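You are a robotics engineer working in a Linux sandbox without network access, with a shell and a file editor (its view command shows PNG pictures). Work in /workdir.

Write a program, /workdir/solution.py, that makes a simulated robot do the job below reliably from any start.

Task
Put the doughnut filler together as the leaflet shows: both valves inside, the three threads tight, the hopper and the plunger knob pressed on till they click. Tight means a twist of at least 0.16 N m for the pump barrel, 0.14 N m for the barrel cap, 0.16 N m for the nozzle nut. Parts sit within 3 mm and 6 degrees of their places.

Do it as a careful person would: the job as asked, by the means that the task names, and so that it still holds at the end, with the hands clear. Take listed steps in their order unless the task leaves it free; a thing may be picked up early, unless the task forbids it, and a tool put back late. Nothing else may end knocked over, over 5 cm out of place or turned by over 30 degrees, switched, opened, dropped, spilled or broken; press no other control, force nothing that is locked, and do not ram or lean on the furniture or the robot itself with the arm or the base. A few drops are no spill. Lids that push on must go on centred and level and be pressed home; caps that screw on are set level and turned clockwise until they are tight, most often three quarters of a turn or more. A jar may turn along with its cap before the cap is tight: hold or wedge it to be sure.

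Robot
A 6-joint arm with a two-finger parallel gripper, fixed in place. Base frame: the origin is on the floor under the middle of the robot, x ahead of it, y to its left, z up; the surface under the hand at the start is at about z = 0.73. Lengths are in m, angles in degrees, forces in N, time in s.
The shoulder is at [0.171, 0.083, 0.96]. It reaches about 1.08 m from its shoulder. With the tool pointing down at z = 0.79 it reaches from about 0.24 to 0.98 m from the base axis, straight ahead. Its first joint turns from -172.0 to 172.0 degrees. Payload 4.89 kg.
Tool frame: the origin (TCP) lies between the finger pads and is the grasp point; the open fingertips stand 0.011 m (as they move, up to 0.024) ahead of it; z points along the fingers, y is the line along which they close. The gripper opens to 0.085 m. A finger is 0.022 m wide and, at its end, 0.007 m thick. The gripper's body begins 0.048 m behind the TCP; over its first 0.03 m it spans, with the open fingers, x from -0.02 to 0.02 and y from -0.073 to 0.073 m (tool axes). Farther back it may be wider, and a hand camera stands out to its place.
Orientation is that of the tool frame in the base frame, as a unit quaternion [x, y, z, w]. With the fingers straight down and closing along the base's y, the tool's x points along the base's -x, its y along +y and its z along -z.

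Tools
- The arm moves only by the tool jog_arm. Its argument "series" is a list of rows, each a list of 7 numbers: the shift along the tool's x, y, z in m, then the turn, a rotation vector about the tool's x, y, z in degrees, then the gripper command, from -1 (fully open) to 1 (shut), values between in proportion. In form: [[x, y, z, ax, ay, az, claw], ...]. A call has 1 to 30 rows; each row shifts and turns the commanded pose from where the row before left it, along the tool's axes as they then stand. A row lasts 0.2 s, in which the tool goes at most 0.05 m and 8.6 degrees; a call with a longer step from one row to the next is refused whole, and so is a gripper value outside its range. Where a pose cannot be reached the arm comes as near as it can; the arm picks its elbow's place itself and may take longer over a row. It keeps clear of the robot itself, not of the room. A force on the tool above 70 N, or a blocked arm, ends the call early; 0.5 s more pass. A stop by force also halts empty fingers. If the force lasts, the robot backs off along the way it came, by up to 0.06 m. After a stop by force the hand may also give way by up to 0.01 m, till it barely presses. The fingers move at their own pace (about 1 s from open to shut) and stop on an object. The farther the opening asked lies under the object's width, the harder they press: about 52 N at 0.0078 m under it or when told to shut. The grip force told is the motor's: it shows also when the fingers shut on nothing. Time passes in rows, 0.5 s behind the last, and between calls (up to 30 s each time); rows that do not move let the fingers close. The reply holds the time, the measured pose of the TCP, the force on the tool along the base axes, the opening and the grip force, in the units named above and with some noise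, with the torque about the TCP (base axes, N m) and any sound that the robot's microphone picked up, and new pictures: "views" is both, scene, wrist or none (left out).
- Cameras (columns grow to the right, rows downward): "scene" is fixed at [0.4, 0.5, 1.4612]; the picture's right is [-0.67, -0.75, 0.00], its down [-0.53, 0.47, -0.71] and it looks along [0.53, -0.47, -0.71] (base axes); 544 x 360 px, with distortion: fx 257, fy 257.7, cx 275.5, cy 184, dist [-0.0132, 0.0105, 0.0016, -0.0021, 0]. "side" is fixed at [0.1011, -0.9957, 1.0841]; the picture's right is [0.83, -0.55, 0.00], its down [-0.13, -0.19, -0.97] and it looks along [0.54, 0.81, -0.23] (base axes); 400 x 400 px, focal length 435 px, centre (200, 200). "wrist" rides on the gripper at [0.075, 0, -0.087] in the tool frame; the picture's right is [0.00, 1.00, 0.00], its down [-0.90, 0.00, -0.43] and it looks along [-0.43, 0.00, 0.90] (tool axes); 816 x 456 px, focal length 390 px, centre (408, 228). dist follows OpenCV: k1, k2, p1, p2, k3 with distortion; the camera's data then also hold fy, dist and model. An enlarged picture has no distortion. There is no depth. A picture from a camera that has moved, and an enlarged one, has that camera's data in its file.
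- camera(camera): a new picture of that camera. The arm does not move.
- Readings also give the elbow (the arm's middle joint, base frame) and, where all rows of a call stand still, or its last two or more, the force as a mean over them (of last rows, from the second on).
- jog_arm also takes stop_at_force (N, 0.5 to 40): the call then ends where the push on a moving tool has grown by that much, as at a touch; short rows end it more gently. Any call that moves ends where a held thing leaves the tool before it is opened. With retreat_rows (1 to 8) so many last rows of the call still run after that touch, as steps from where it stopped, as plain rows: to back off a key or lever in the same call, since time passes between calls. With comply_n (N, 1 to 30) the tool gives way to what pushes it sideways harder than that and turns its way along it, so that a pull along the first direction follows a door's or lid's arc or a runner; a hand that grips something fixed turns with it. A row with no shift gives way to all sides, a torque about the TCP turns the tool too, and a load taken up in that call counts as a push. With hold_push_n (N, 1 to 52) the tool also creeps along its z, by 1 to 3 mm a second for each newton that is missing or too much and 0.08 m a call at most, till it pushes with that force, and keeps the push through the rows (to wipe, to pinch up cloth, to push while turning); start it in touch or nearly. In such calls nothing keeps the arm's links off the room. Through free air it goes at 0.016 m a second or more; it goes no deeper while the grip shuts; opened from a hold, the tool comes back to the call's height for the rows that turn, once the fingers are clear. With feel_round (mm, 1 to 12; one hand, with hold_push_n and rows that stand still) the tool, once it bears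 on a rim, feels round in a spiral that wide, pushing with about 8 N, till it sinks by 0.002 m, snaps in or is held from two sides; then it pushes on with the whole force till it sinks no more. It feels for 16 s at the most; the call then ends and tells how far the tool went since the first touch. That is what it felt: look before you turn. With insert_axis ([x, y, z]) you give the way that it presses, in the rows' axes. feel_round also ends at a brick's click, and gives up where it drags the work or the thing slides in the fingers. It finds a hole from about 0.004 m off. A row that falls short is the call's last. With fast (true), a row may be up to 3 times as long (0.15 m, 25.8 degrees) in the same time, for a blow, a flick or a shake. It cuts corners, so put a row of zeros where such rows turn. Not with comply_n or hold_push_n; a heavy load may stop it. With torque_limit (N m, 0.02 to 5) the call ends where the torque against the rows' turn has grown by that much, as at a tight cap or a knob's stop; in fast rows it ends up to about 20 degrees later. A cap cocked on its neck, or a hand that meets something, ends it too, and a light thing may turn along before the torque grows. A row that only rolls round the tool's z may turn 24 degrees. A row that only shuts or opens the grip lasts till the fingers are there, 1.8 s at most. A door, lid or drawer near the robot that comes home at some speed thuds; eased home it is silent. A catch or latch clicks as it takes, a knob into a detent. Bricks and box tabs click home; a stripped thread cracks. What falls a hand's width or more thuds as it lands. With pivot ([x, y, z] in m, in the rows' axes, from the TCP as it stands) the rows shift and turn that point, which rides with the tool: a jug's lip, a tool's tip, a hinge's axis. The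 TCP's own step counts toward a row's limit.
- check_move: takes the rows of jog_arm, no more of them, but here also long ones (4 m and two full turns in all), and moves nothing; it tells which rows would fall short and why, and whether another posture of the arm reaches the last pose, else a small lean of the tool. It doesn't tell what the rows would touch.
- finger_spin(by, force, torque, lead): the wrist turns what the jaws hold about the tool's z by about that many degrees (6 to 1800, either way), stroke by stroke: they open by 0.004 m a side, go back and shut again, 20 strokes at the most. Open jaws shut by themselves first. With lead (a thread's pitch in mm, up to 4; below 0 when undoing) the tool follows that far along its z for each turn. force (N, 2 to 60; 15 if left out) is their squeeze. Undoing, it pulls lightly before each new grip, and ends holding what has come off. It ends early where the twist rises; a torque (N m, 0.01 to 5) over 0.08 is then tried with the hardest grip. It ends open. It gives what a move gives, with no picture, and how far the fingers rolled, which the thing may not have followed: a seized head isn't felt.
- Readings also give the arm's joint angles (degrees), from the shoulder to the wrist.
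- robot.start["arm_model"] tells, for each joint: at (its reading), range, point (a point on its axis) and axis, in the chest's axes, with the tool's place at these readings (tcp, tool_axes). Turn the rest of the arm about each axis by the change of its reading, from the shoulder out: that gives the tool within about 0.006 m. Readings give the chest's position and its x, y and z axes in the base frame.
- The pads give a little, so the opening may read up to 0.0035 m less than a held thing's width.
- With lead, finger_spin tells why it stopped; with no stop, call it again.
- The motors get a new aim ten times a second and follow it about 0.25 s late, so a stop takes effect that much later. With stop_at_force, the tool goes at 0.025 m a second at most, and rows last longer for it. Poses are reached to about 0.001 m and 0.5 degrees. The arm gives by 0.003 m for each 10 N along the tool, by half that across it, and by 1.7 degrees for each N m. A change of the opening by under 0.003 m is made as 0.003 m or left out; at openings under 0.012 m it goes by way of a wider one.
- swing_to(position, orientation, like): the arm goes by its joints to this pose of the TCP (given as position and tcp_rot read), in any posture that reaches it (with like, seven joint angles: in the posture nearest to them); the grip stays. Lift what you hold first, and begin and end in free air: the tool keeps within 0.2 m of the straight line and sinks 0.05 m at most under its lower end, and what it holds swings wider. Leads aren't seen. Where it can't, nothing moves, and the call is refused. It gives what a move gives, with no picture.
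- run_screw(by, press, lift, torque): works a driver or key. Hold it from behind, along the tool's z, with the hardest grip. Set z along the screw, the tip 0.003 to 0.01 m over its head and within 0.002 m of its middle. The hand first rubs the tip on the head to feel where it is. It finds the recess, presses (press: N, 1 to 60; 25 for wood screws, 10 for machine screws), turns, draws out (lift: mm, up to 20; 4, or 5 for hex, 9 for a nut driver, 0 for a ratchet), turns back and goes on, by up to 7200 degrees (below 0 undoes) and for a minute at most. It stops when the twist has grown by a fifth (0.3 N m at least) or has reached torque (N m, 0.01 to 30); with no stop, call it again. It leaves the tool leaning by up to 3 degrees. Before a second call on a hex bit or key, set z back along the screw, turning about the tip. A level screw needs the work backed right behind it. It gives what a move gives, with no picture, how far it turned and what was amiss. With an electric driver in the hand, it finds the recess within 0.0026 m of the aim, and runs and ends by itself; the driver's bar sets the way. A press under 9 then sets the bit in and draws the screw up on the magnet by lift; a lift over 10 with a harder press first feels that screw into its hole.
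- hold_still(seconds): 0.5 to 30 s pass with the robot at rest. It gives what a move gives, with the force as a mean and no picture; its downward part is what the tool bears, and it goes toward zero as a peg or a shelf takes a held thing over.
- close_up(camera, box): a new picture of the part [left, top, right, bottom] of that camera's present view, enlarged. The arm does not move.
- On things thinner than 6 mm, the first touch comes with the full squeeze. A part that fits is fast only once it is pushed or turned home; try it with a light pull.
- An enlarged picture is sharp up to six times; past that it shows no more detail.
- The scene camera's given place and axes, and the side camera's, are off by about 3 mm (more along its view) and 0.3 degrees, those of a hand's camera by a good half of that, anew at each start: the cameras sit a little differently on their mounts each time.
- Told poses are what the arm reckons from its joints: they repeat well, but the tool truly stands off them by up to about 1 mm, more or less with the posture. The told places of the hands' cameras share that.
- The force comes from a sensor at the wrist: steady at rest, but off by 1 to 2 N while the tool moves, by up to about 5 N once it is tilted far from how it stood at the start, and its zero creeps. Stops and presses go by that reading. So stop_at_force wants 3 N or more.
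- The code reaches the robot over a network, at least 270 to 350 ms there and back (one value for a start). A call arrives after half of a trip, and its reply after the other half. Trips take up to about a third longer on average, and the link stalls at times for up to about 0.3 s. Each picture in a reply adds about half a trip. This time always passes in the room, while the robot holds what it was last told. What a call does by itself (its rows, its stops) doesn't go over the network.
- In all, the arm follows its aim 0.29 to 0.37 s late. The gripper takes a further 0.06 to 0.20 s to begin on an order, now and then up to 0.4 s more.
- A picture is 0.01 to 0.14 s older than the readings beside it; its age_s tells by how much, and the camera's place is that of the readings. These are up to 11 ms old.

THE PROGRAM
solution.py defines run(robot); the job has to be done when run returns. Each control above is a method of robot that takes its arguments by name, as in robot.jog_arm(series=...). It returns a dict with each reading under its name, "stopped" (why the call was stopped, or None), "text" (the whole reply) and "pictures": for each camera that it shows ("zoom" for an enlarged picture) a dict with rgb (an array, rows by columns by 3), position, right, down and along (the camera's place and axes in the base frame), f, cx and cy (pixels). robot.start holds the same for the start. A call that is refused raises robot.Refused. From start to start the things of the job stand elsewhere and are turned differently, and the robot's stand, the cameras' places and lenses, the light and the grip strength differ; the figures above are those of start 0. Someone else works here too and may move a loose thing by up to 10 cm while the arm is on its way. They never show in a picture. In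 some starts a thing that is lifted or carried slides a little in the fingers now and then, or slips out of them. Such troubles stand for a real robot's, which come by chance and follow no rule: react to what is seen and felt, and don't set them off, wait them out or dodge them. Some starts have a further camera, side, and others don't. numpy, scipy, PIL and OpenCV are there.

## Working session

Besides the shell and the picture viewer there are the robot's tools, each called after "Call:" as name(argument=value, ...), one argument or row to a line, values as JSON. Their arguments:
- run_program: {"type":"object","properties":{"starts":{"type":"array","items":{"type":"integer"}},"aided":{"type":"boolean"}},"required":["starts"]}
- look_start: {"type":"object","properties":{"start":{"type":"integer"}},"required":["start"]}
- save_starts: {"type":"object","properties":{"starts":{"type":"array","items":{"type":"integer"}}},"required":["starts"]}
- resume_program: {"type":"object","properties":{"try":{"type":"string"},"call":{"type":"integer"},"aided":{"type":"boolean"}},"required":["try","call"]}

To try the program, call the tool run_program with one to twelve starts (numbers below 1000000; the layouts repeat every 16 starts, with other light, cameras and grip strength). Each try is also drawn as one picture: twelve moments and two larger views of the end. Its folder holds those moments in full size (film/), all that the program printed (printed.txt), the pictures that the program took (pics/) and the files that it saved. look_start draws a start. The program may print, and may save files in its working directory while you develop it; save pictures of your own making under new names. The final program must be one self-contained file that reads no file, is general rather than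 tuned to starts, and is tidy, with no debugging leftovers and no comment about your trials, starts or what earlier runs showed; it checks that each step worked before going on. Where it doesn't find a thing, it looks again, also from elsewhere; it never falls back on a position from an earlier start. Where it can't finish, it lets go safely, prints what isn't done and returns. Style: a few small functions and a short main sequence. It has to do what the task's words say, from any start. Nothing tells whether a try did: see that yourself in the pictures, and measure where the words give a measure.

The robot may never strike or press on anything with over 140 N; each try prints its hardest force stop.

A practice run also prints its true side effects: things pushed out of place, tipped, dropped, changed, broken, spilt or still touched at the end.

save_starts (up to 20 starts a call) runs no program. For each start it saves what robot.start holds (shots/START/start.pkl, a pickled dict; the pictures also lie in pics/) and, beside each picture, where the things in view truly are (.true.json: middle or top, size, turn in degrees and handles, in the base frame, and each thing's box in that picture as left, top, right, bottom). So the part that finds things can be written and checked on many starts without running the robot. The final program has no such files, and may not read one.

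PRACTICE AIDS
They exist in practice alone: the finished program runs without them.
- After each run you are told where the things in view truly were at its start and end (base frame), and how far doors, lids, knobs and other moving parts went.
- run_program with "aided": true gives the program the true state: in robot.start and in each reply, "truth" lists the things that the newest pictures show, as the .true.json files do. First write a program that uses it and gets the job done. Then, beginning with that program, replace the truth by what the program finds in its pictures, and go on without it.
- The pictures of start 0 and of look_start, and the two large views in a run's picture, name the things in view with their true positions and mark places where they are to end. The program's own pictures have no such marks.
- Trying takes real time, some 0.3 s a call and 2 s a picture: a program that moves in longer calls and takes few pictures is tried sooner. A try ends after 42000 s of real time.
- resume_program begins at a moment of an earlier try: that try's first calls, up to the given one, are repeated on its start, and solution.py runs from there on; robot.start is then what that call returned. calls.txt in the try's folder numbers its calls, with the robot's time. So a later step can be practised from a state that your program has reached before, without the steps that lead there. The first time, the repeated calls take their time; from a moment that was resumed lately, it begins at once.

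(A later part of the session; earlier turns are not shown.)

```bash
cd /workdir && cat src/57_hands*
```

```text
# ---------------------------------------------------------------- taking, carrying and fitting parts

# The fingers' middle line crosses the part's axis at height, or passes it at side, and ends inset beyond (mm).
Grip = namedtuple("Grip", "height width leans side inset", defaults=((0, 10, 20), 0, 7))
GRIPS = {"valve": Grip(30, 12), "nozzle": Grip(54, 7.6), "nut": Grip(13, 41.8, (-30,)), "barrel": Grip(64, 38),
         "piston": Grip(104, 9.8), "cap": Grip(11, 48), "spring": Grip(22, 17.2), "knob": Grip(24, 39.4),
         "hopper": Grip(127, 5, (20, 35, 45), 44.5, 12), "lid": Grip(28, 25.2)}
LYING_GRIPS = {**GRIPS, "nozzle": Grip(15, 24.4), "barrel": Grip(52, 38, inset=10), "piston": Grip(55, 9.8),
               "spring": Grip(17, 17.2), "hopper": Grip(20, 42, inset=10)}
SWEEP, PITCH, TWIST, RIM = 120, 2 * MM, 0.25, 82.5 * MM


def grips(part):
    """Ways to take a part: a cost, the tool's pose, the width between the pads, and whether it can be fitted like that."""
    ways = [(GRIPS[part.kind], lean, True) for lean in GRIPS[part.kind].leans if part.upright or part.kind == "hopper"]
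    if not part.upright:
        leans = (40, 50, -55) * (part.kind != "hopper") + (75, -75, 90, -90, 110, -110, 130)
        ways += [(LYING_GRIPS[part.kind], lean, False) for lean in leans]
    for grip, lean, ready in ways:
        tip = fingertip(grip.width * MM)
        for side in {grip.side, -grip.side}:
            for spin in range(0, 360, 10) if abs(part.axis[2]) > 0.97 else [bearing(-lean * part.pose[2, :2])]:
                tool = part.pose @ tool_at(UP * grip.height * MM, spin, lean) @ frame((0, side * MM, grip.inset * MM - tip))
                lowest = apply(tool, np.array([(-0.011, 0, tip), (0.011, 0, tip)]))[:, 2].min()
                cost = min(abs(lean), 60) / 25 + (2 + angle_between(tool[:3, 2], -UP) / 20) * (abs(lean) > 60)
                yield cost, raised(tool, max(0, BENCH + 3 * MM - lowest)), grip.width * MM, ready


def hover(part, tool):
    """Where the tool waits before it takes the part."""
    return tool @ frame(-UP * max(part.top + 0.035 - tool[2, 3], 0.04) / max(-tool[2, 2], 0.75))


def rated_grips(part, terrain, sweep=0):
    for cost, tool, width, ready in grips(part):
        yield cost + terrain.cost([hover(part, tool), *swept(tool, part.at(0), sweep)], width + 0.02), (tool, width, ready)


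def rests(kind, spot, terrain):
    """Ways for a part to rest at a spot, with their costs: best upright, else so that it is easily taken again."""
    for tilt in sum(LOOKS[kind][1:], []):
        for yaw in range(0, 360, 20):
            pose = frame(spot - UP * BENCH, UP * yaw) @ resting(kind, tilt)
            cost = tilt and tilt / 5 + 2 * min(cost for cost, _ in rated_grips(Thing(kind, pose), terrain))
            yield from ((cost, pose @ frame(turn=UP * spin)) for spin in (0, 180))


def swept(pose, point, sweep):
    return [about(point, -UP * turn) @ pose for turn in range(0, sweep + 1, 20)]


class Fitter(Bench):
    def grasp(self, part, sweep=0):
        """Closes the fingers on a part, where they have room to turn it by sweep; tells if it can be fitted like that."""
        arm, terrain = self.arm, self.terrain(part, *self.on_axis(part.at(0)))
        tool, width, ready = cheapest(rated_grips(part, terrain, sweep), f"take the {part.kind}")
        arm.fingers(0.085)
        before, view = part.pose, self.view_from(hover(part, tool), part.middle, part.size + 0.09)
        if settle(part, [view], self.others(part), (4, 2.5, 1.5, 0.8, 0.4, 0.3)) < SEEN:
            raise Trouble(f"the {part.kind} is not where it was")
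        tool = part.pose @ inverse(before) @ tool
        arm.fingers(width + 0.02)
        arm.aim(hover(part, tool) @ frame(UP * 0.01))
        self.zero = arm.load(part.at(0))
        if arm.move(tool, step=0.005, stop_at_force=5):
            raise Trouble(f"the fingers met something on the way to the {part.kind}")
        arm.fingers(0)
        if not arm.gripping or abs(arm.opening - width) > 3.5 * MM:
            raise Trouble(f"the fingers missed the {part.kind}")
        arm.hold(part)
        self.fit_held(arm.look(part.middle, part.size + 0.07), pinned=part.kind != "hopper")
        return ready

    def fit_held(self, view, pinned):
        """Fits the held part; pinned, it has only shifted sideways."""
        arm, part = self.arm, self.arm.held
        axes = frame(arm.pose[:3, 3], (0, 0, bearing(arm.pose[:3, 1]) - 90)) @ frame(-UP * 0.01)
        play, reaches = ((1, 1, 0.02, 0.02, 0.02, 0.02), (1.5, 0.8, 0.4, 0.3)) if pinned else ((2, 1, 3, 1, 5, 1), (5, 3, 1.5, 0.8, 0.4, 0.3))
        score = fit(part, [view], self.others(part), axes, play, reaches)
        arm.hold(part)
        return score

    def check_held(self, view):
        """Makes sure that the part is still in the fingers, and notes how it has slid."""
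        arm, part, before = self.arm, self.arm.held, self.arm.held.pose
        if not arm.gripping:
            raise Trouble(f"the {part.kind} slipped out")
        if self.fit_held(view, pinned=True) < SURE or distance(part.at(0), before[:3, 3]) > 0.5 * MM or part.kind == "hopper":
            part.pose = before
            if self.fit_held(view, pinned=False) < SEEN:
                raise Trouble(f"the {part.kind} has shifted in the fingers")

    def look_over(self, part):
        views = self.inspect(part)
        if settle(part, views, self.others(part), (4, 2.5, 1.5, 0.8, 0.4)) < SEEN:
            raise Trouble(f"the {part.kind} is not where it was")
        if part.kind == "barrel" and not part.upright:
            part.pose = right_way_round(part, views)

    def take_up(self, part):
        ready = self.grasp(part)
        self.arm.move(raised(self.arm.pose, 0.03), step=0.01)
        self.check_held(self.arm.look(part.middle, part.size + 0.07))
        return ready

    def fetch(self, part):
        """Takes up a part so that it can be fitted; one that lies is first turned round or stood up."""
        for attempt in range(4):
            if attempt or not part.upright:
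                self.look_over(part)
            if self.take_up(part):
                return
            self.set_down()
        raise Trouble(f"the {part.kind} cannot be stood up")

    def hemmed_in(self, part):
        """Whether the finished pump would leave the hand no room to take the part."""
        terrain = Terrain([*self.others(part), Thing("pump", self.base.pose)], self.clutter)
        return min(cost for cost, _ in rated_grips(part, terrain)) > 7

    def bring(self, seats, depth, sweep=0):
        """Brings the held part over that one of the (cost, pose) seats, depth under their entry, that suits the hand best."""
        arm, part, terrain = self.arm, self.arm.held, self.terrain(*self.on_axis(seats[0][1][:3, 3]))
        poses = lambda seat: [raised(arm.holding(seat), depth + 0.02), *swept(raised(arm.holding(seat), 0.004), seat[:3, 3], sweep)]
        seat = cheapest(((cost + terrain.cost(poses(seat), arm.opening + 0.014), seat) for cost, seat in seats), f"set the {part.kind} down")
        self.travel(poses(seat)[0], 0.018)
        view = arm.look((part.middle + seat[:3, 3] + UP * depth) / 2, part.size + 0.09)
        self.check_held(view)
        return seat, view

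    def lower(self, seat, depth, force):
        """Lowers the held part toward the seat till it bears."""
        arm = self.arm
        arm.aim(raised(arm.holding(seat), depth + 0.004))
        self.zero = arm.load(seat[:3, 3])
        arm.move(raised(arm.pose, -depth - 0.012), step=0.002, stop_at_force=force)

    def set_down(self):
        part = self.arm.held
        seats = [(cost + far, pose) for far, spot in self.free_spots(part) for cost, pose in rests(part.kind, spot, self.terrain())]
        seat = self.bring(seats, 0.004)[0]
        self.lower(seat, 0.004, 5)
        self.release()
        part.pose = seat

    def release(self):
        """Takes the load off, lets go and draws the fingers back."""
        arm, part = self.arm, self.arm.held
        arm.relax(self.zero)
        arm.fingers(arm.opening + 0.014)
        arm.held = None
        depth = part.top - arm.pose[2, 3] + 0.045
        arm.move(arm.pose @ frame(-UP * np.clip(depth, 0.03, 0.07)), step=0.015)

    def let_go(self):
        """Leaves whatever is in the fingers standing on the bench, and gets the hand clear."""
        arm = self.arm
        arm.stay(6)
        if arm.held and arm.gripping:
            with suppress(Trouble):
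                return self.set_down()
        arm.fingers(arm.opening + 0.02)
        arm.held = None
        arm.move(arm.pose @ frame(-UP * 0.05), step=0.015)

    def on_axis(self, point):
        return [thing for thing in self.mounted if distance(thing.at(0)[:2], point[:2]) < 0.01]

    def gap(self, part, step):
        """How far the part is above its seat, in mm."""
        return (part.at(0) - self.base.at(step.seat, step.x))[2] / MM

    def insert(self, step):
        """Lowers the held part on to its place."""
        arm, part, depth = self.arm, self.arm.held, (step.entry - step.seat) * MM
        place = lambda height: self.base.at(height, step.x)
        for _ in range(2):
            seat, view = self.bring([(0, frame(place(step.seat), UP * yaw)) for yaw in range(0, 360, 10)], depth, step.sweep)
            if not self.follow_base([view], place(step.entry)):
                raise Trouble("the base is not where it was")
            entry = place(step.entry)
            mate = max(self.on_axis(entry), key=lambda thing: thing.top, default=None)
            if mate and mate.kind != "valve":
                fit(mate, [view], self.others(mate), frame(entry), (1, 1, 0.02, 0.1, 0.1, 0.02))
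                entry = mate.at((entry - mate.at(0))[2] / MM)
            self.lower(frame(entry - UP * depth, turn_of(seat)), depth, step.force)
            for _ in range(3):
                if self.gap(part, step) <= step.slack:
                    return
                arm.push(step.force + 4, feel_round=3)
            if self.gap(part, step) <= step.slack:
                return
            arm.move(raised(arm.pose, entry[2] + 0.012 - part.at(0)[2]), step=0.01)
        raise Trouble(f"the {part.kind} does not go in")

    def rest(self, part, step):
        self.release()
        return True

    def press(self, part, step):
        """Presses the part down, harder and harder, until it is home and sinks no more."""
        if not self.arm.held:
            self.grasp(part)
        self.arm.push(12)
        for force in (20, 28, 36):
            before = self.gap(part, step)
            self.arm.push(force)
            if before - 0.6 < self.gap(part, step) < 0.8:
                break
        return self.rest(part, step)

    def press_till_click(self):
        for force in range(12, 53, 8):
            if not self.arm.clicked:
                self.arm.push(force)

    def snap(self, part, step):
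        if not self.arm.held:
            self.grasp(part)
        self.press_till_click()
        self.release()
        return self.arm.clicked

    def snap_by_rim(self, part, step):
        """Lets go of the hopper and presses on its rim with both fingertips."""
        arm, terrain = self.arm, self.terrain(part)
        if arm.held:
            self.release()
        rim = lambda yaw: tool_at(part.at(131) + UP * (fingertip(RIM) + 0.006), yaw)
        arm.fingers(RIM)
        goal = cheapest(((terrain.cost([rim(yaw)], RIM), rim(yaw)) for yaw in range(0, 360, 10)), "press the hopper")
        self.travel(goal)
        arm.aim(goal)
        arm.move(raised(goal, -0.02), step=0.002, stop_at_force=5)
        self.press_till_click()
        arm.aim(raised(goal, 0.04))
        return arm.clicked

    def screw(self, part, step):
        """Turns the part clockwise, stroke by stroke; tells whether it got tight."""
        if not self.arm.held:
            self.grasp(part, step.sweep)
        arm, axis, start, tight = self.arm, part.at(0), self.arm.pose, False
        for _ in range(12):
            for _ in range(SWEEP // 30):
                arm.relax(self.zero, 4)
                if stopped := arm.turn(axis, 30, 3, PITCH, torque_limit=0.2):
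                    break
            if tight := stopped and self.tighten(axis):
                break
            start = raised(start, np.clip(arm.pose[2, 3] - start[2, 3], -PITCH * SWEEP / 360, 0))
            self.regrip(axis, start)
        self.release()
        return tight

    def regrip(self, axis, pose=None):
        """Opens the fingers, turns the hand back to the pose if one is given, and grips again without strain."""
        arm, part = self.arm, self.arm.held
        arm.fingers(arm.opening + 0.012)
        arm.held = None
        if pose is not None:
            arm.turn(axis, turn_of(arm.pose @ inverse(pose))[2], 8)
            arm.aim(pose)
        self.zero = arm.load(axis, 3)
        arm.fingers(0)
        if not arm.gripping:
            raise Trouble(f"the fingers lost the {part.kind}")
        arm.hold(part)

    def tighten(self, axis):
        """Turns on in small steps, pressing so that the base stays put; tells whether the twist got high enough."""
        self.regrip(axis)
        self.arm.relax(self.zero, 10)
        for _ in range(25):
            self.arm.turn(axis, 0.7, 1)
            if (self.arm.load(axis, 2) - self.zero)[5] > TWIST:
                return True
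        return False

    def check(self, part, step):
        """Looks at the step's place from two sides; tells whether the part stands there, home or not."""
        seat = lambda gap: Thing(part.kind, self.base.pose @ frame(np.array([step.x, 0, step.seat + gap]) * MM))
        near = distance(part.at(0)[:2], seat(0).at(0)[:2]) < 0.03
        views = self.inspect(seat(0))
        if not self.follow_base(views, seat(0).middle):
            self.find_again(self.base)
            views = self.inspect(seat(0))
        guesses = [seat(gap) for gap in np.arange(0, step.slack + 2, 5)]
        scores = [fit(g, views, self.others(part), frame(g.middle), (1, 1, 3, 1.5, 1.5, 0.02), (2, 1.2, 0.8, 0.4, 0.3)) for g in guesses]
        best = guesses[np.argmax(scores)]
        there = near and max(scores) > SURE and distance(best.at(0)[:2], seat(0).at(0)[:2]) < 3 * MM
        if there:
            part.pose = best.pose
        return there
```

```bash
cd /workdir && cat src/59_main* src/50_plan* src/40_arm*
```

```text
# ---------------------------------------------------------------- the job

# Heights of the part's foot over the bench (mm): where it meets its mate and where it ends. Lowered with force (N),
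# it may still be slack (mm) above its seat. That is taken up by fix, which turns the hand by up to sweep.
Step = namedtuple("Step", "kind x entry seat force slack fix sweep", defaults=[0])
STEPS = [
    Step("valve", HOPPER_PORT, 61, 41, 6, 6.5, Fitter.press),
    Step("valve", NOZZLE_PORT, 55, 41, 6, 6.5, Fitter.press),
    Step("nozzle", NOZZLE_PORT, 78, 55, 6, 2.5, Fitter.rest),
    Step("nut", NOZZLE_PORT, 139, 46, 6, 7, Fitter.screw, SWEEP + 20),
    Step("barrel", BOSS, 50, 40, 6, 7, Fitter.screw, SWEEP + 20),
    Step("piston", BOSS, 115, 50, 20, 60, Fitter.press),
    Step("cap", BOSS, 165, 105, 6, 6, Fitter.screw, SWEEP + 20),
    Step("spring", BOSS, 165, 121, 4, 2.5, Fitter.rest),
    Step("knob", BOSS, 165, 153, 6, 10, Fitter.snap),
    Step("hopper", HOPPER_PORT, 61, 50.5, 6, 7, Fitter.snap_by_rim),
    Step("lid", HOPPER_PORT, 181.5, 174.3, 6, 5, Fitter.press),
]


def make_room(fitter, part):
    """Moves a part off beforehand if it couldn't be taken later."""
    for _ in range(4):
        if not fitter.hemmed_in(part):
            return
        try:
            fitter.look_over(part)
            fitter.take_up(part)
            fitter.set_down()
        except Trouble as trouble:
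            print(f"{part.kind}: {trouble}")
            fitter.let_go()
            fitter.find_again(part)


def mount(fitter, step):
    """Fits one part and checks it; after a mishap it finds the part again and goes on from there."""
    part, placed = fitter.spare(step.kind), False
    for _ in range(6):
        try:
            if not placed or step.fix is Fitter.rest:
                fitter.fetch(part)
                fitter.arm.clicked = False
                fitter.insert(step)
            fixed = step.fix(fitter, part, step)
        except Trouble as trouble:
            print(f"{step.kind}: {trouble}")
            fitter.let_go()
            fixed = False
        placed = fitter.check(part, step)
        if not placed:
            fitter.find_again(part)
        elif fixed and fitter.gap(part, step) < 2.7 and angle_between(part.axis, UP) < 4:
            fitter.mounted.append(part)
            return
    raise Trouble(f"the {step.kind} could not be fitted")


def run(robot):
    fitter = Fitter(robot)
    try:
        fitter.take_stock([*list(LOOKS)[1:], "valve"])
        make_room(fitter, fitter.spare("hopper"))
        for step in STEPS:
            mount(fitter, step)
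    except (Trouble, robot.Refused) as trouble:
        fitter.let_go()
        print(f"Stopped: {trouble}. Not done:", ", ".join(step.kind for step in STEPS[len(fitter.mounted):]))


# ---------------------------------------------------------------- keeping clear of things

def hand_points(opening):
    return np.vstack([solid.skin(0.008) for solid in hand_solids(round(opening / MM))])


class Terrain:
    """The height of what stands on each cell of the bench."""

    def __init__(self, things, clutter):
        heights = np.maximum(height_map(things), clutter)
        self.near, self.around, self.far = (widened(heights, by) for by in (0.004, 0.02, 0.06))

    def room(self, pose, points, heights):
        """How far the tool could sink before these points of it, or the wrist, touch something."""
        points, links = apply(pose, points), wrist_links(pose)[0]
        return min(np.min(points[:, 2] - heights[cells_of(points)]), np.min(links[:, 2] - self.far[cells_of(links)]) - 0.06) - BENCH

    def cost(self, poses, opening):
        """Infinite if the hand can't be at one of the poses, and the lower the more room and ease it has."""
        points, strain = hand_points(opening), max(wrist_links(pose)[1] for pose in poses)
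        if strain >= 1 or any(self.room(pose, points, self.near) < 0 for pose in poses):
            return np.inf
        return 2 * strain + max(0, *(-self.room(pose, points, self.around) for pose in poses)) / 0.01

    def way(self, start, goal, points, clearance):
        """Poses from start to goal that rise over everything between them."""
        a, b = posture(start), posture(goal)
        count = int(np.max(np.abs(b - a) / (2.5, 0.03, 0.03, 5, 5, 7))) + 2
        way = [pose_of(q) for q in np.linspace(a, b, count)]
        needed = np.array([T[2, 3] - self.room(T, points, self.around) + clearance for T in way])
        needed = np.max([needed, np.r_[needed[1:], 0], np.r_[0, needed[:-1]], [T[2, 3] for T in way]], 0)
        levels = np.minimum(np.maximum.accumulate(needed), np.maximum.accumulate(needed[::-1])[::-1])
        return [raised(T, level - T[2, 3]) for T, level in zip(way, levels)] + [goal]


def cheapest(options, what):
    """The option that costs least, from (cost, option) pairs."""
    cost, option = min(options, key=lambda pair: pair[0], default=(np.inf, None))
    if cost == np.inf:
        raise Trouble(f"there is no room to {what}")
    return option


# ---------------------------------------------------------------- the arm

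SHOULDER = np.array([0.06, 0.0, 0.96])
WRIST, SIDESTEP, LINK = 0.242, 0.134, 0.1
GIVE = np.array([0.15, 0.15, 0.3]) * MM


def posture(T):
    """Waist angle, reach and height of the wrist, and the three wrist angles for a pose of the tool."""
    wrist = T[:3, 3] - WRIST * T[:3, 2] - SHOULDER
    reach = np.sqrt(max(wrist[0] ** 2 + wrist[1] ** 2 - SIDESTEP ** 2, 1e-4))
    waist = bearing(wrist) - bearing((reach, SIDESTEP))
    turn = Rotation.from_matrix(tool_at(SHOULDER, waist)[:3, :3].T @ T[:3, :3])
    return np.array([waist, reach, wrist[2], *turn.as_euler("YXZ", degrees=True)])


def pose_of(q):
    turn = Rotation.from_euler("YXZ", q[3:], degrees=True).as_rotvec(degrees=True)
    return tool_at(SHOULDER, q[0]) @ frame((-q[1], SIDESTEP, -q[2]), turn) @ frame(UP * WRIST)


def wrist_links(T):
    """Points along the middle of the wrist and the forearm's end, and how hard the pose is to reach (1: not at all)."""
    waist, reach, height, pitch, roll, spin = posture(T)
    joint = np.array([reach - LINK * np.cos(np.radians(pitch)), 0, height + LINK * np.sin(np.radians(pitch))])
    points = [(reach, SIDESTEP, height), joint + (0, SIDESTEP, 0), joint + (0, SIDESTEP / 2, 0), joint, 0.8 * joint]
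    span = np.linalg.norm(joint)
    strain = max(ramp(span, 0.74, 0.805), ramp(span, 0.25, 0.17), ramp(reach, 0.22, 0.14), abs(spin / 172) ** 3, abs(roll / 70) ** 3)
    return apply(frame(SHOULDER, (0, 0, waist)), np.array(points)), strain


class Arm:
    """The robot, with what it holds. Moves start from the measured pose."""

    def __init__(self, robot):
        self.robot, self.claw = robot, -1.0
        self.held = self.in_hand = None
        self.clicked = False
        self.mount = np.eye(4)
        self.read(robot.start)
        self.camera = inverse(self.pose) @ camera_pose(robot.start["pictures"]["wrist"])

    def read(self, reply):
        self.reply, self.opening, self.force = reply, reply["opening"], np.array(reply["force"])
        sounds = reply["text"].partition("heard:")[2].partition("\n")[0]
        self.clicked = "snap" in sounds or "click" in sounds or self.clicked and "pop" not in sounds
        self.note(frame(reply["position"], Rotation.from_quat(reply["tcp_rot"]).as_rotvec(degrees=True)))

    def note(self, pose):
        self.pose = pose
        if self.held:
            self.held.pose = pose @ self.in_hand

    def hold(self, thing):
        """Notes that the thing rides with the tool, its y axis put along the fingers' closing line."""
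        in_hand = inverse(self.pose) @ thing.pose
        self.held, self.in_hand = thing, in_hand @ frame(turn=UP * (bearing(in_hand[1, :2]) - 90))

    def holding(self, pose):
        """The tool's pose at which the held thing has this pose."""
        return pose @ inverse(self.in_hand)

    @property
    def gripping(self):
        return self.reply["finger_force"] > 8 and self.opening > 1.2 * MM

    def move(self, *poses, step=0.04, angle=8, **options):
        """Goes through the poses in straight lines; tells why it was stopped, if it was."""
        path = [self.pose]
        for pose in poses:
            path += between(path[-1], pose, step, angle)
        shifts = [inverse(a) @ b for a, b in zip(path, path[1:])]
        rows = [[*T[:3, 3].tolist(), *turn_of(T).tolist(), self.claw] for T in shifts]
        for first in range(0, len(rows), 30):
            self.read(self.robot.jog_arm(series=rows[first:first + 30], **options))
            if self.reply["stopped"]:
                return self.reply["stopped"]

    def stay(self, rows=2, **options):
        self.read(self.robot.jog_arm(series=[[0, 0, 0, 0, 0, 0, self.claw]] * rows, **options))

    def turn(self, point, degrees, rate, lead=0.0, **options):
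        """Turns clockwise about the upright line through the point, sinking by lead for each turn."""
        rows = max(1, round(abs(degrees) / rate))
        down = -self.pose[2, :3] * degrees / rows
        row = [*(down * lead / 360).tolist(), *down.tolist(), self.claw]
        self.read(self.robot.jog_arm(series=[row] * rows, pivot=apply(inverse(self.pose), point).tolist(), **options))
        return self.reply["stopped"]

    def push(self, force, **options):
        """Pushes straight down with this force."""
        self.stay(12, hold_push_n=force, insert_axis=(-self.pose[2, :3]).tolist(), **options)

    def load(self, point, readings=1):
        """The force on the resting tool, and the torque about the point."""
        loads = []
        for _ in range(readings):
            self.stay(2)
            loads.append([*self.force, *(self.reply["ft_torque"] + np.cross(self.pose[:3, 3] - point, self.force))])
        return np.mean(loads, 0)

    def relax(self, zero, push=0):
        """Gives way until the tool only pushes down, with this force; zero is the reading in free air."""
        for _ in range(3):
            force = self.load(self.pose[:3, 3])[:3] - zero[:3] - UP * push
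            if np.linalg.norm(force) < 2:
                return
            self.move(frame(force * GIVE) @ self.pose)

    def aim(self, pose):
        """Goes to a nearby pose as exactly as it can."""
        for _ in range(3):
            self.move(pose, pose, pose, step=0.02, angle=4)
            if distance(self.pose[:3, 3], pose[:3, 3]) < 0.35 * MM:
                return

    def fingers(self, opening):
        self.claw = float(np.clip(1 - 2 * opening / 0.085, -1, 1))
        self.stay(3)

    def look(self, point=None, span=0.06):
        """The wrist camera's view, or with a point, the part of it that is so high around that point."""
        self.stay(1)
        if point is None:
            picture = self.robot.camera(camera="wrist")["pictures"]["wrist"]
        else:
            view = View(self.robot.start["pictures"]["wrist"], self.pose @ self.camera)
            size = np.array(view.rgb.shape[1::-1])
            half = size / 2 * np.clip(span / view.pixel_size(point) / size[1], 1 / 6, 1)
            middle = np.clip(view.pixels(point), half, size - half)
            box = np.round([*(middle - half), *(middle + half)]).tolist()
            picture = self.robot.close_up(camera="wrist", box=box)["pictures"]["zoom"]
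        self.note(camera_pose(picture) @ inverse(self.camera))
        hand = [Thing("hand", self.pose, hand_solids(round(self.opening / MM)))]
        return View(picture, self.pose @ self.mount @ self.camera, hand + ([Thing(self.held.kind, self.held.pose)] if self.held else []))
```

```bash
cd /workdir && cat src/55_scout* src/00_geom* src/10_parts*
```

```text
# ---------------------------------------------------------------- getting about and keeping track of things

SURE, SEEN = 0.36, 0.28


def lookouts():
    """Poses high over the bench from which the camera sees all of it from several sides."""
    for radius, turn, bearings in ((0.42, 0, range(-56, 57, 28)), (0.6, -90, range(62, -39, -20)), (0.79, 90, range(-52, 39, 15))):
        for b in bearings:
            yield tool_at(apply(frame((SHOULDER[0], 0, 1.1), (0, 0, b)), np.array([radius, 0, 0])), b + turn)


class Bench:
    """What stands on the bench, and the arm that looks at it and moves over it."""

    def __init__(self, robot):
        self.arm, self.things, self.mounted = Arm(robot), [], []
        self.clutter = np.zeros(CELLS, np.float32)
        self.base = self.tint = self.surface = None

    def others(self, *things):
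        return [thing for thing in self.things if thing not in things]

    def terrain(self, *without):
        return Terrain(self.others(self.arm.held, *without), self.clutter)

    def travel(self, goal, clearance=0.04):
        arm, points = self.arm, hand_points(self.arm.opening)
        if arm.held:
            points = np.vstack([points, apply(inverse(arm.pose), arm.held.skin(0.008))])
        stopped = arm.move(*self.terrain().way(arm.pose, goal, points, clearance))
        if stopped:
            raise Trouble(stopped)

    def view_from(self, pose, point=None, span=None):
        self.travel(pose)
        return self.arm.look(point, span)

    def views_around(self, point, height, sides, span=None):
        """Views of a point from about these sides, and from at least this height over it."""
        self.arm.fingers(0.085)
        terrain, hand, views = self.terrain(), hand_points(0.085), []
        for side in sides:
            options = []
            for turn, lean in ((turn, lean) for turn in range(-120, 121, 15) for lean in (-15, 0, 15, 30, 45)):
                pose = tool_at(point, bearing(point - SHOULDER) - 12 + side + turn, lean) @ frame((-0.02, 0, -height))
                rise = max(0, 0.03 - terrain.room(pose, hand, terrain.around))
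                pose = raised(pose, rise)
                options.append((terrain.cost([pose], 0.085) + abs(turn) / 40 + abs(lean) / 30 + rise / 0.04, pose))
            views.append(self.view_from(cheapest(options, "look"), point if span else None, span))
        return views

    def inspect(self, thing):
        return self.views_around(thing.middle, thing.size / 2 + 0.05, (-65, 65), thing.size + 0.09)

    def find_base(self, survey):
        self.base = survey.find("base", [], [0])[1]
        if self.base is None:
            raise Trouble("the base is not to be seen")
        self.things, self.clutter = [self.base], survey.clutter([self.base])

    def take_stock(self, kinds):
        """Surveys the bench, sets the camera right on the base and finds a thing of each kind."""
        arm, views = self.arm, [self.view_from(pose) for pose in lookouts()]
        self.tint = bench_tint(views)
        self.find_base(Survey(views, self.tint))
        arm.mount = calibrate(self.base, self.views_around(self.base.at(40, -8), 0.13, (-120, 0, 120)), arm.camera)
        for view in views:
            view.pose = view.hand[0].pose @ arm.mount @ arm.camera
        survey, doubtful = Survey(views, self.tint), []
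        for kind in kinds:
            score, thing = survey.find(kind, self.things, LOOKS[kind][1])
            if score > SURE:
                self.things.append(thing)
            elif kind in GRIPS or kind == "holder":
                doubtful.append(kind)
        self.clutter, self.surface = survey.clutter(self.things), survey.bare
        for kind in doubtful:
            self.things += filter(None, [self.seek(kind, survey, self.things)])
        self.clutter = survey.clutter(self.things)

    def confirm(self, thing, known):
        """Fits a thing to views from close by; tells whether it is really there."""
        return settle(thing, self.inspect(thing), known, (4, 2.5, 1.5, 0.8, 0.4)) > SURE

    def seek(self, kind, survey, known):
        """Finds a thing in a survey, however it lies, and makes sure of it from close by."""
        tilts, mistakes = sum(LOOKS[kind][1:], []), []
        for _ in range(3):
            guess = survey.find(kind, known + mistakes, tilts)[1]
            with suppress(Trouble):
                if guess is None or self.confirm(guess, known):
                    return guess
                score, thing = Survey(self.views_around(guess.middle, 0.16, (-110, 0, 110)), self.tint).find(kind, known, tilts)
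                if score > SEEN / 2 and self.confirm(thing, known):
                    return thing
            mistakes.append(guess)

    def spare(self, kind):
        """A thing of this kind that is not mounted yet; if none is known, it looks over the bench again."""
        thing = next((thing for thing in self.others(*self.mounted) if thing.kind == kind), None)
        if thing is None:
            thing = self.seek(kind, Survey([self.view_from(pose) for pose in lookouts()], self.tint), self.things)
            if thing is None:
                raise Trouble(f"no {kind} is to be found")
            self.things.append(thing)
            self.clutter[widened(height_map([thing]), 0.02) > 0] = 0
        return thing

    def find_again(self, thing):
        """Looks for a thing, and for what it stood in, round its last place and then all over the bench."""
        place = thing.middle * (1, 1, 0) + BENCH * UP
        stands = [other for other in self.things if (thing.kind, other.kind) in STANDS and distance(other.middle, place) < 0.06]
        for wide in (False, True):
            views = [self.view_from(pose) for pose in lookouts()] if wide else self.views_around(place, 0.26, (-130, -45, 45, 130))
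            survey = Survey(views, self.tint)
            for sought in [*stands, thing]:
                found = self.seek(sought.kind, survey, self.others(thing, sought))
                if found:
                    self.shift(sought, found.pose)
            if found:
                return
        raise Trouble(f"the {thing.kind} is not to be found")

    def shift(self, thing, pose):
        """Notes a thing's new pose; the base takes along what is mounted on it."""
        motion = pose @ inverse(thing.pose)
        for rider in [thing, *self.mounted] if thing is self.base else [thing]:
            rider.pose = motion @ rider.pose

    def follow_base(self, views, point):
        """Fits the base to views of a point on it; tells whether it is still there."""
        base = Thing("base", self.base.pose)
        there = fit(base, views, self.others(self.base), frame(point), (4, 4, 0.02, 0.02, 0.02, 3), (5, 3, 1.5, 0.8, 0.4)) > SEEN
        if there:
            self.shift(self.base, base.pose)
        return there

    def free_spots(self, thing):
        """A few places on the bench with room around them, away from the base and not far from the thing, with their costs."""
        free = (self.terrain(thing).near == 0) & (widened(self.surface, 0.03) > 0.9)
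        room = cv2.distanceTransform(np.uint8(free), cv2.DIST_L2, 3) * CELL
        spots = CORNER + np.dstack([*np.indices(CELLS)[::-1], np.zeros(CELLS)]) * CELL
        away = lambda point: np.linalg.norm((spots - point)[..., :2], axis=2)
        costs = (6 * ramp(room, thing.size / 2 + 0.06, 0.02) + 3 * away(thing.middle) + 3 * ramp(away(self.base.at(0)), 0.22, 0.1)
                 + 30 * np.maximum(np.abs(away(SHOULDER) - 0.58) - 0.13, 0))
        costs[room < thing.size / 2 + 0.01] = np.inf
        for _ in range(3):
            spot = spots.reshape(-1, 3)[costs.argmin()]
            yield costs.min(), spot
            costs[away(spot) < 0.08] = np.inf
"""Puts the doughnut filler together, finding and checking every part with the wrist camera."""
from collections import namedtuple
from contextlib import suppress
from functools import cache, lru_cache
from itertools import islice

import cv2
import numpy as np
from scipy.spatial.transform import Rotation

MM = 1e-3
UP = np.array([0.0, 0.0, 1.0])
BENCH = 0.73


class Trouble(Exception):
    """A step did not work."""


# ---------------------------------------------------------------- frames (4 x 4 matrices)

def unit(v):
    return v / (np.linalg.norm(v, axis=-1, keepdims=True) + 1e-12)


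def frame(place=(0, 0, 0), turn=(0, 0, 0)):
    """A shift in metres after a turn, given as a rotation vector in degrees."""
    T = np.eye(4)
    T[:3, :3] = Rotation.from_rotvec(np.array(turn, float), degrees=True).as_matrix()
    T[:3, 3] = place
    return T


def about(point, turn):
    return frame(point, turn) @ frame(-np.asarray(point))


def raised(T, height):
    return frame(UP * height) @ T


def apply(T, points):
    return points @ T[:3, :3].T + T[:3, 3]


def inverse(T):
    return np.linalg.inv(T)


def turn_of(T):
    return Rotation.from_matrix(T[:3, :3]).as_rotvec(degrees=True)


def bearing(v):
    return np.degrees(np.arctan2(v[1], v[0]))


def distance(a, b):
    return np.linalg.norm(a - b)


def wrap(angle):
    return (angle + 180) % 360 - 180


def angle_between(a, b):
    return np.degrees(np.arccos(np.clip(unit(a) @ unit(b), -1, 1)))


def tool_at(place, yaw, lean=0):
    """Fingers down and the camera behind them as seen along yaw; lean swings the fingers ahead."""
    return frame(place, (0, 0, yaw)) @ frame(turn=(0, 180 - lean, 0))


def between(A, B, step, angle):
    """Evenly spaced poses from just after A up to B."""
    shift, turn = B[:3, 3] - A[:3, 3], turn_of(inverse(A) @ B)
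    n = max(1, int(np.ceil(max(np.linalg.norm(shift) / step, np.linalg.norm(turn) / angle) - 1e-6)))
    return [frame(shift * k / n) @ A @ frame(turn=turn * k / n) for k in range(1, n + 1)]


# ---------------------------------------------------------------- solids (given in mm)

class Lathe:
    """A body of revolution about z; its outline lists (radius, height) corners."""

    def __init__(self, outline, x=0):
        self.outline = np.array(outline) * MM
        self.origin = np.array([x * MM, 0, 0])
        self.sides = list(zip(self.outline, np.roll(self.outline, -1, 0)))

    def ring(self, r, z, angles):
        return np.stack(np.broadcast_arrays(r * np.cos(angles), r * np.sin(angles), z), -1) + self.origin

    def hides(self, points, eye):
        """Whether the way from each point to the eye crosses the surface."""
        p, d = points - self.origin, eye - points
        hidden = np.zeros(len(p), bool)
        for (r, z), (r2, z2) in self.sides:
            slope = (r2 - r) / (z2 - z or 1e-6)
            radius, growth = r + slope * (p[:, 2] - z), slope * d[:, 2]
            a = d[:, 0] ** 2 + d[:, 1] ** 2 - growth ** 2
            b = p[:, 0] * d[:, 0] + p[:, 1] * d[:, 1] - radius * growth
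            square = b ** 2 - a * (p[:, 0] ** 2 + p[:, 1] ** 2 - radius ** 2)
            for t in (-b + np.outer((-1, 1), np.sqrt(np.abs(square)))) / (a + 1e-15):
                share = (p[:, 2] + t * d[:, 2] - z) / (z2 - z or 1e-6)
                hidden |= (square > 0) & (t > 0.003) & (t < 1) & (share > 0) & (share < 1)
        return hidden

    @cache
    def skin(self, gap):
        return np.vstack([self.ring(r, z, np.linspace(0, 2 * np.pi, int(2 * np.pi * r / gap) + 2))
                          for a, b in self.sides for r, z in np.linspace(a, b, int(np.hypot(*(b - a)) / gap) + 2)])

    def edges(self, eye):
        """Points and tangents of the corner circles and of the outline lines seen from the eye."""
        eye = eye - self.origin
        for (r, z), (r2, z2) in self.sides:
            if r > 0:
                angles = np.linspace(0, 2 * np.pi, int(np.clip(6000 * r, 30, 100)), endpoint=False)
                yield self.ring(r, z, angles), self.ring(1, 0, angles + np.pi / 2) - self.origin
            if r > 0 and abs(z2 - z) > 2 * MM:
                cosine = (r + (r2 - r) * (eye[2] - z) / (z2 - z)) / np.hypot(*eye[:2])
                for side in (-1, 1) if abs(cosine) < 1 else ():
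                    angle = np.arctan2(eye[1], eye[0]) + side * np.arccos(cosine)
                    yield line(self.ring(r, z, angle), self.ring(r2, z2, angle), 1.2 * MM)


class Box:
    def __init__(self, x, y, z):
        self.low, self.high = np.sort([x, y, z]).T * MM
        self.corners = np.array([(a, b, c) for a in x for b in y for c in z]) * MM

    def hides(self, points, eye):
        enters, leaves = np.sort([(self.low - points) / (eye - points), (self.high - points) / (eye - points)], 0)
        return (np.maximum(enters.max(1), 0) + 0.002 < leaves.min(1)) & (leaves.min(1) < 1)

    @cache
    def skin(self, gap):
        axes = [np.linspace(a, b, int((b - a) / gap) + 2) for a, b in zip(self.low, self.high)]
        points = np.stack(np.meshgrid(*axes), -1).reshape(-1, 3)
        return points[((points == self.low) | (points == self.high)).any(1)]

    def edges(self, eye):
        return [line(self.corners[i], self.corners[i + bit], 5 * MM) for i in range(8) for bit in (1, 2, 4) if not i & bit]


def line(a, b, gap):
    n = int(np.linalg.norm(b - a) / gap) + 2
    return a + np.outer((np.arange(n) + 0.5) / n, b - a), np.tile(unit(b - a), (n, 1))


@cache
def hand_solids(gap):
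    """The gripper, so many mm open, with its camera, in the tool frame."""
    half, tip = gap / 2, fingertip(gap * MM) / MM
    solids = [Box((-20, 20), (-55 - 0.45 * half, 55 + 0.45 * half), (-95, -48)), Box((-40, 40), (-40, 40), (-200, -95)),
              Box((-56, -30), (-15, 15), (-120, -78)), Box((38, 102), (-16, 16), (-125, -78))]
    for side in (-1, 1):
        solids += [Box((-11, 11), (side * (half + 0.3), side * (half + 7.5)), (tip - 38, tip)),
                   Box((-11, 11), (side * (half + 7), side * (half + 13)), (tip - 38, tip - 6)),
                   Box((-20, 20), (side * (half + 2), side * (half + 32)), (-48, tip - 36))]
    return solids


def fingertip(opening):
    """How far the fingertips stand ahead of the TCP."""
    return np.sqrt(0.057 ** 2 - (opening / 2 - 0.005) ** 2) - 0.0327


# ---------------------------------------------------------------- the things on the bench

HOPPER_PORT, BOSS, NOZZLE_PORT = -88, 0, 72
SEAT = [(5.5, 49), (4.6, 48.1), (4.6, 40)]

SOLIDS = {
    "base": [Box((-131.3, 107.3), (-59.2, 59.2), (0, 10)), Box((-118, 94.2), (-29.1, 29.1), (10, 40)),
             Lathe([(21, 40), (21, 60.6), (17, 61), (15.4, 59.4), (15.4, 49)] + SEAT, HOPPER_PORT),
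             Lathe([(0, 40), (13, 40), (13, 48.7), (11.7, 50), (0, 50)], BOSS),
             Lathe([(15.9, 40), (15.9, 54.7), (12.7, 55), (11.9, 54.2), (11.9, 49)] + SEAT, NOZZLE_PORT)],
    "valve": [Lathe([(0, 0), (3.1, 0), (3.9, 0.9), (3.9, 8.3), (10.9, 8.3), (10.9, 11.4), (5.9, 11.4), (5.9, 33.5), (4.4, 36), (0, 36)])],
    "nozzle": [Lathe([(10, 0), (15.5, 0), (15.5, 2.7), (12.2, 2.7), (12.2, 23), (3.8, 31.8), (3.8, 80), (2.6, 84), (0, 84),
                      (0, 30), (10, 21)])],
    "nut": [Lathe([(16.6, 0), (20.9, 0), (20.9, 15.3), (20.4, 16), (13.4, 16), (12.7, 14.7), (12.7, 12.4), (16.6, 12.4)])],
    "barrel": [Lathe([(15, 0), (19, 0), (19, 20), (19.5, 20), (19.5, 50), (19, 50), (19, 75), (15, 75), (13.8, 73.8), (13.8, 1.2)])],
    "piston": [Lathe([(0, 0), (12.7, 0), (12.7, 13.4), (4.9, 13.4), (4.9, 113.4), (3.7, 115), (0, 115)])],
    "cap": [Lathe([(19.4, 0), (24, 0), (24, 15.4), (23.5, 16), (6.4, 16), (5.4, 14.5), (5.4, 12), (19.4, 12)])],
    "spring": [Lathe([(6.1, 0), (8.4, 0), (8.4, 30), (6.1, 30)])],
    "knob": [Lathe([(5, 0), (12, 0), (12, 15.1), (19.8, 15.1), (19.8, 24.3), (18.3, 26.3), (0, 29), (0, 12), (5, 12)])],
    "hopper": [Lathe([(11.8, 0), (15, 0), (15, 11.7), (21, 11.7), (21, 32.7), (47, 71.4), (47, 130.2), (47.7, 131), (45.3, 131),
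                      (45.3, 72.4), (18.5, 33.1), (11.8, 33.1)])],
    "lid": [Lathe([(0, 0), (42, 0), (42, 6.5), (49, 6.5), (49, 9.7), (8.2, 12), (8.2, 19.3), (12.6, 19.3), (12.6, 33), (0, 34)])],
    "holder": [Lathe([(0, 0), (26, 0), (26, 4), (18, 4), (18, 22), (14.5, 22), (14.5, 4), (0, 4)])],
    "board": [Box((-65, 65), (-100, 100), (0, 18))],
    "pump": [Lathe([(0, 40), (24, 40), (24, 182), (0, 182)], BOSS), Lathe([(0, 40), (5, 40), (5, 139), (0, 139)], NOZZLE_PORT)],
    "ribs": [Lathe([(0, 20), (19.4, 20)]), Lathe([(0, 50), (19.4, 50)])],
    "leaflet": [Box((-1, 1), (-210, 210), (0, 300))],
}


class Thing:
    def __init__(self, kind, pose, solids=None):
        self.kind, self.pose, self.solids = kind, pose, solids or SOLIDS[kind]

    @property
    def axis(self):
        return self.pose[:3, 2]

    @property
    def upright(self):
        return self.axis[2] > 0.97

    @property
    def top(self):
        return self.skin(0.01)[:, 2].max()

    @property
    def middle(self):
        skin = self.solids[0].skin(0.05)
        return apply(self.pose, (skin.min(0) + skin.max(0)) / 2 * ((0, 0, 1) if isinstance(self.solids[0], Lathe) else 1))

    @property
    def size(self):
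        return np.ptp(self.solids[0].skin(0.05), axis=0).max()

    def at(self, height, x=0):
        """The point on the axis so many mm above the foot."""
        return apply(self.pose, np.array([x, 0, height]) * MM)

    def hides(self, points, eye):
        points, eye = apply(inverse(self.pose), points), apply(inverse(self.pose), eye)
        return np.any([solid.hides(points, eye) for solid in self.solids], 0)

    def skin(self, gap):
        return apply(self.pose, np.vstack([solid.skin(gap) for solid in self.solids]))

    def edges(self, eye):
        eye = apply(inverse(self.pose), eye)
        points, tangents = map(np.vstack, zip(*[edge for solid in self.solids for edge in solid.edges(eye)]))
        return apply(self.pose, points), tangents @ self.pose[:3, :3].T
```

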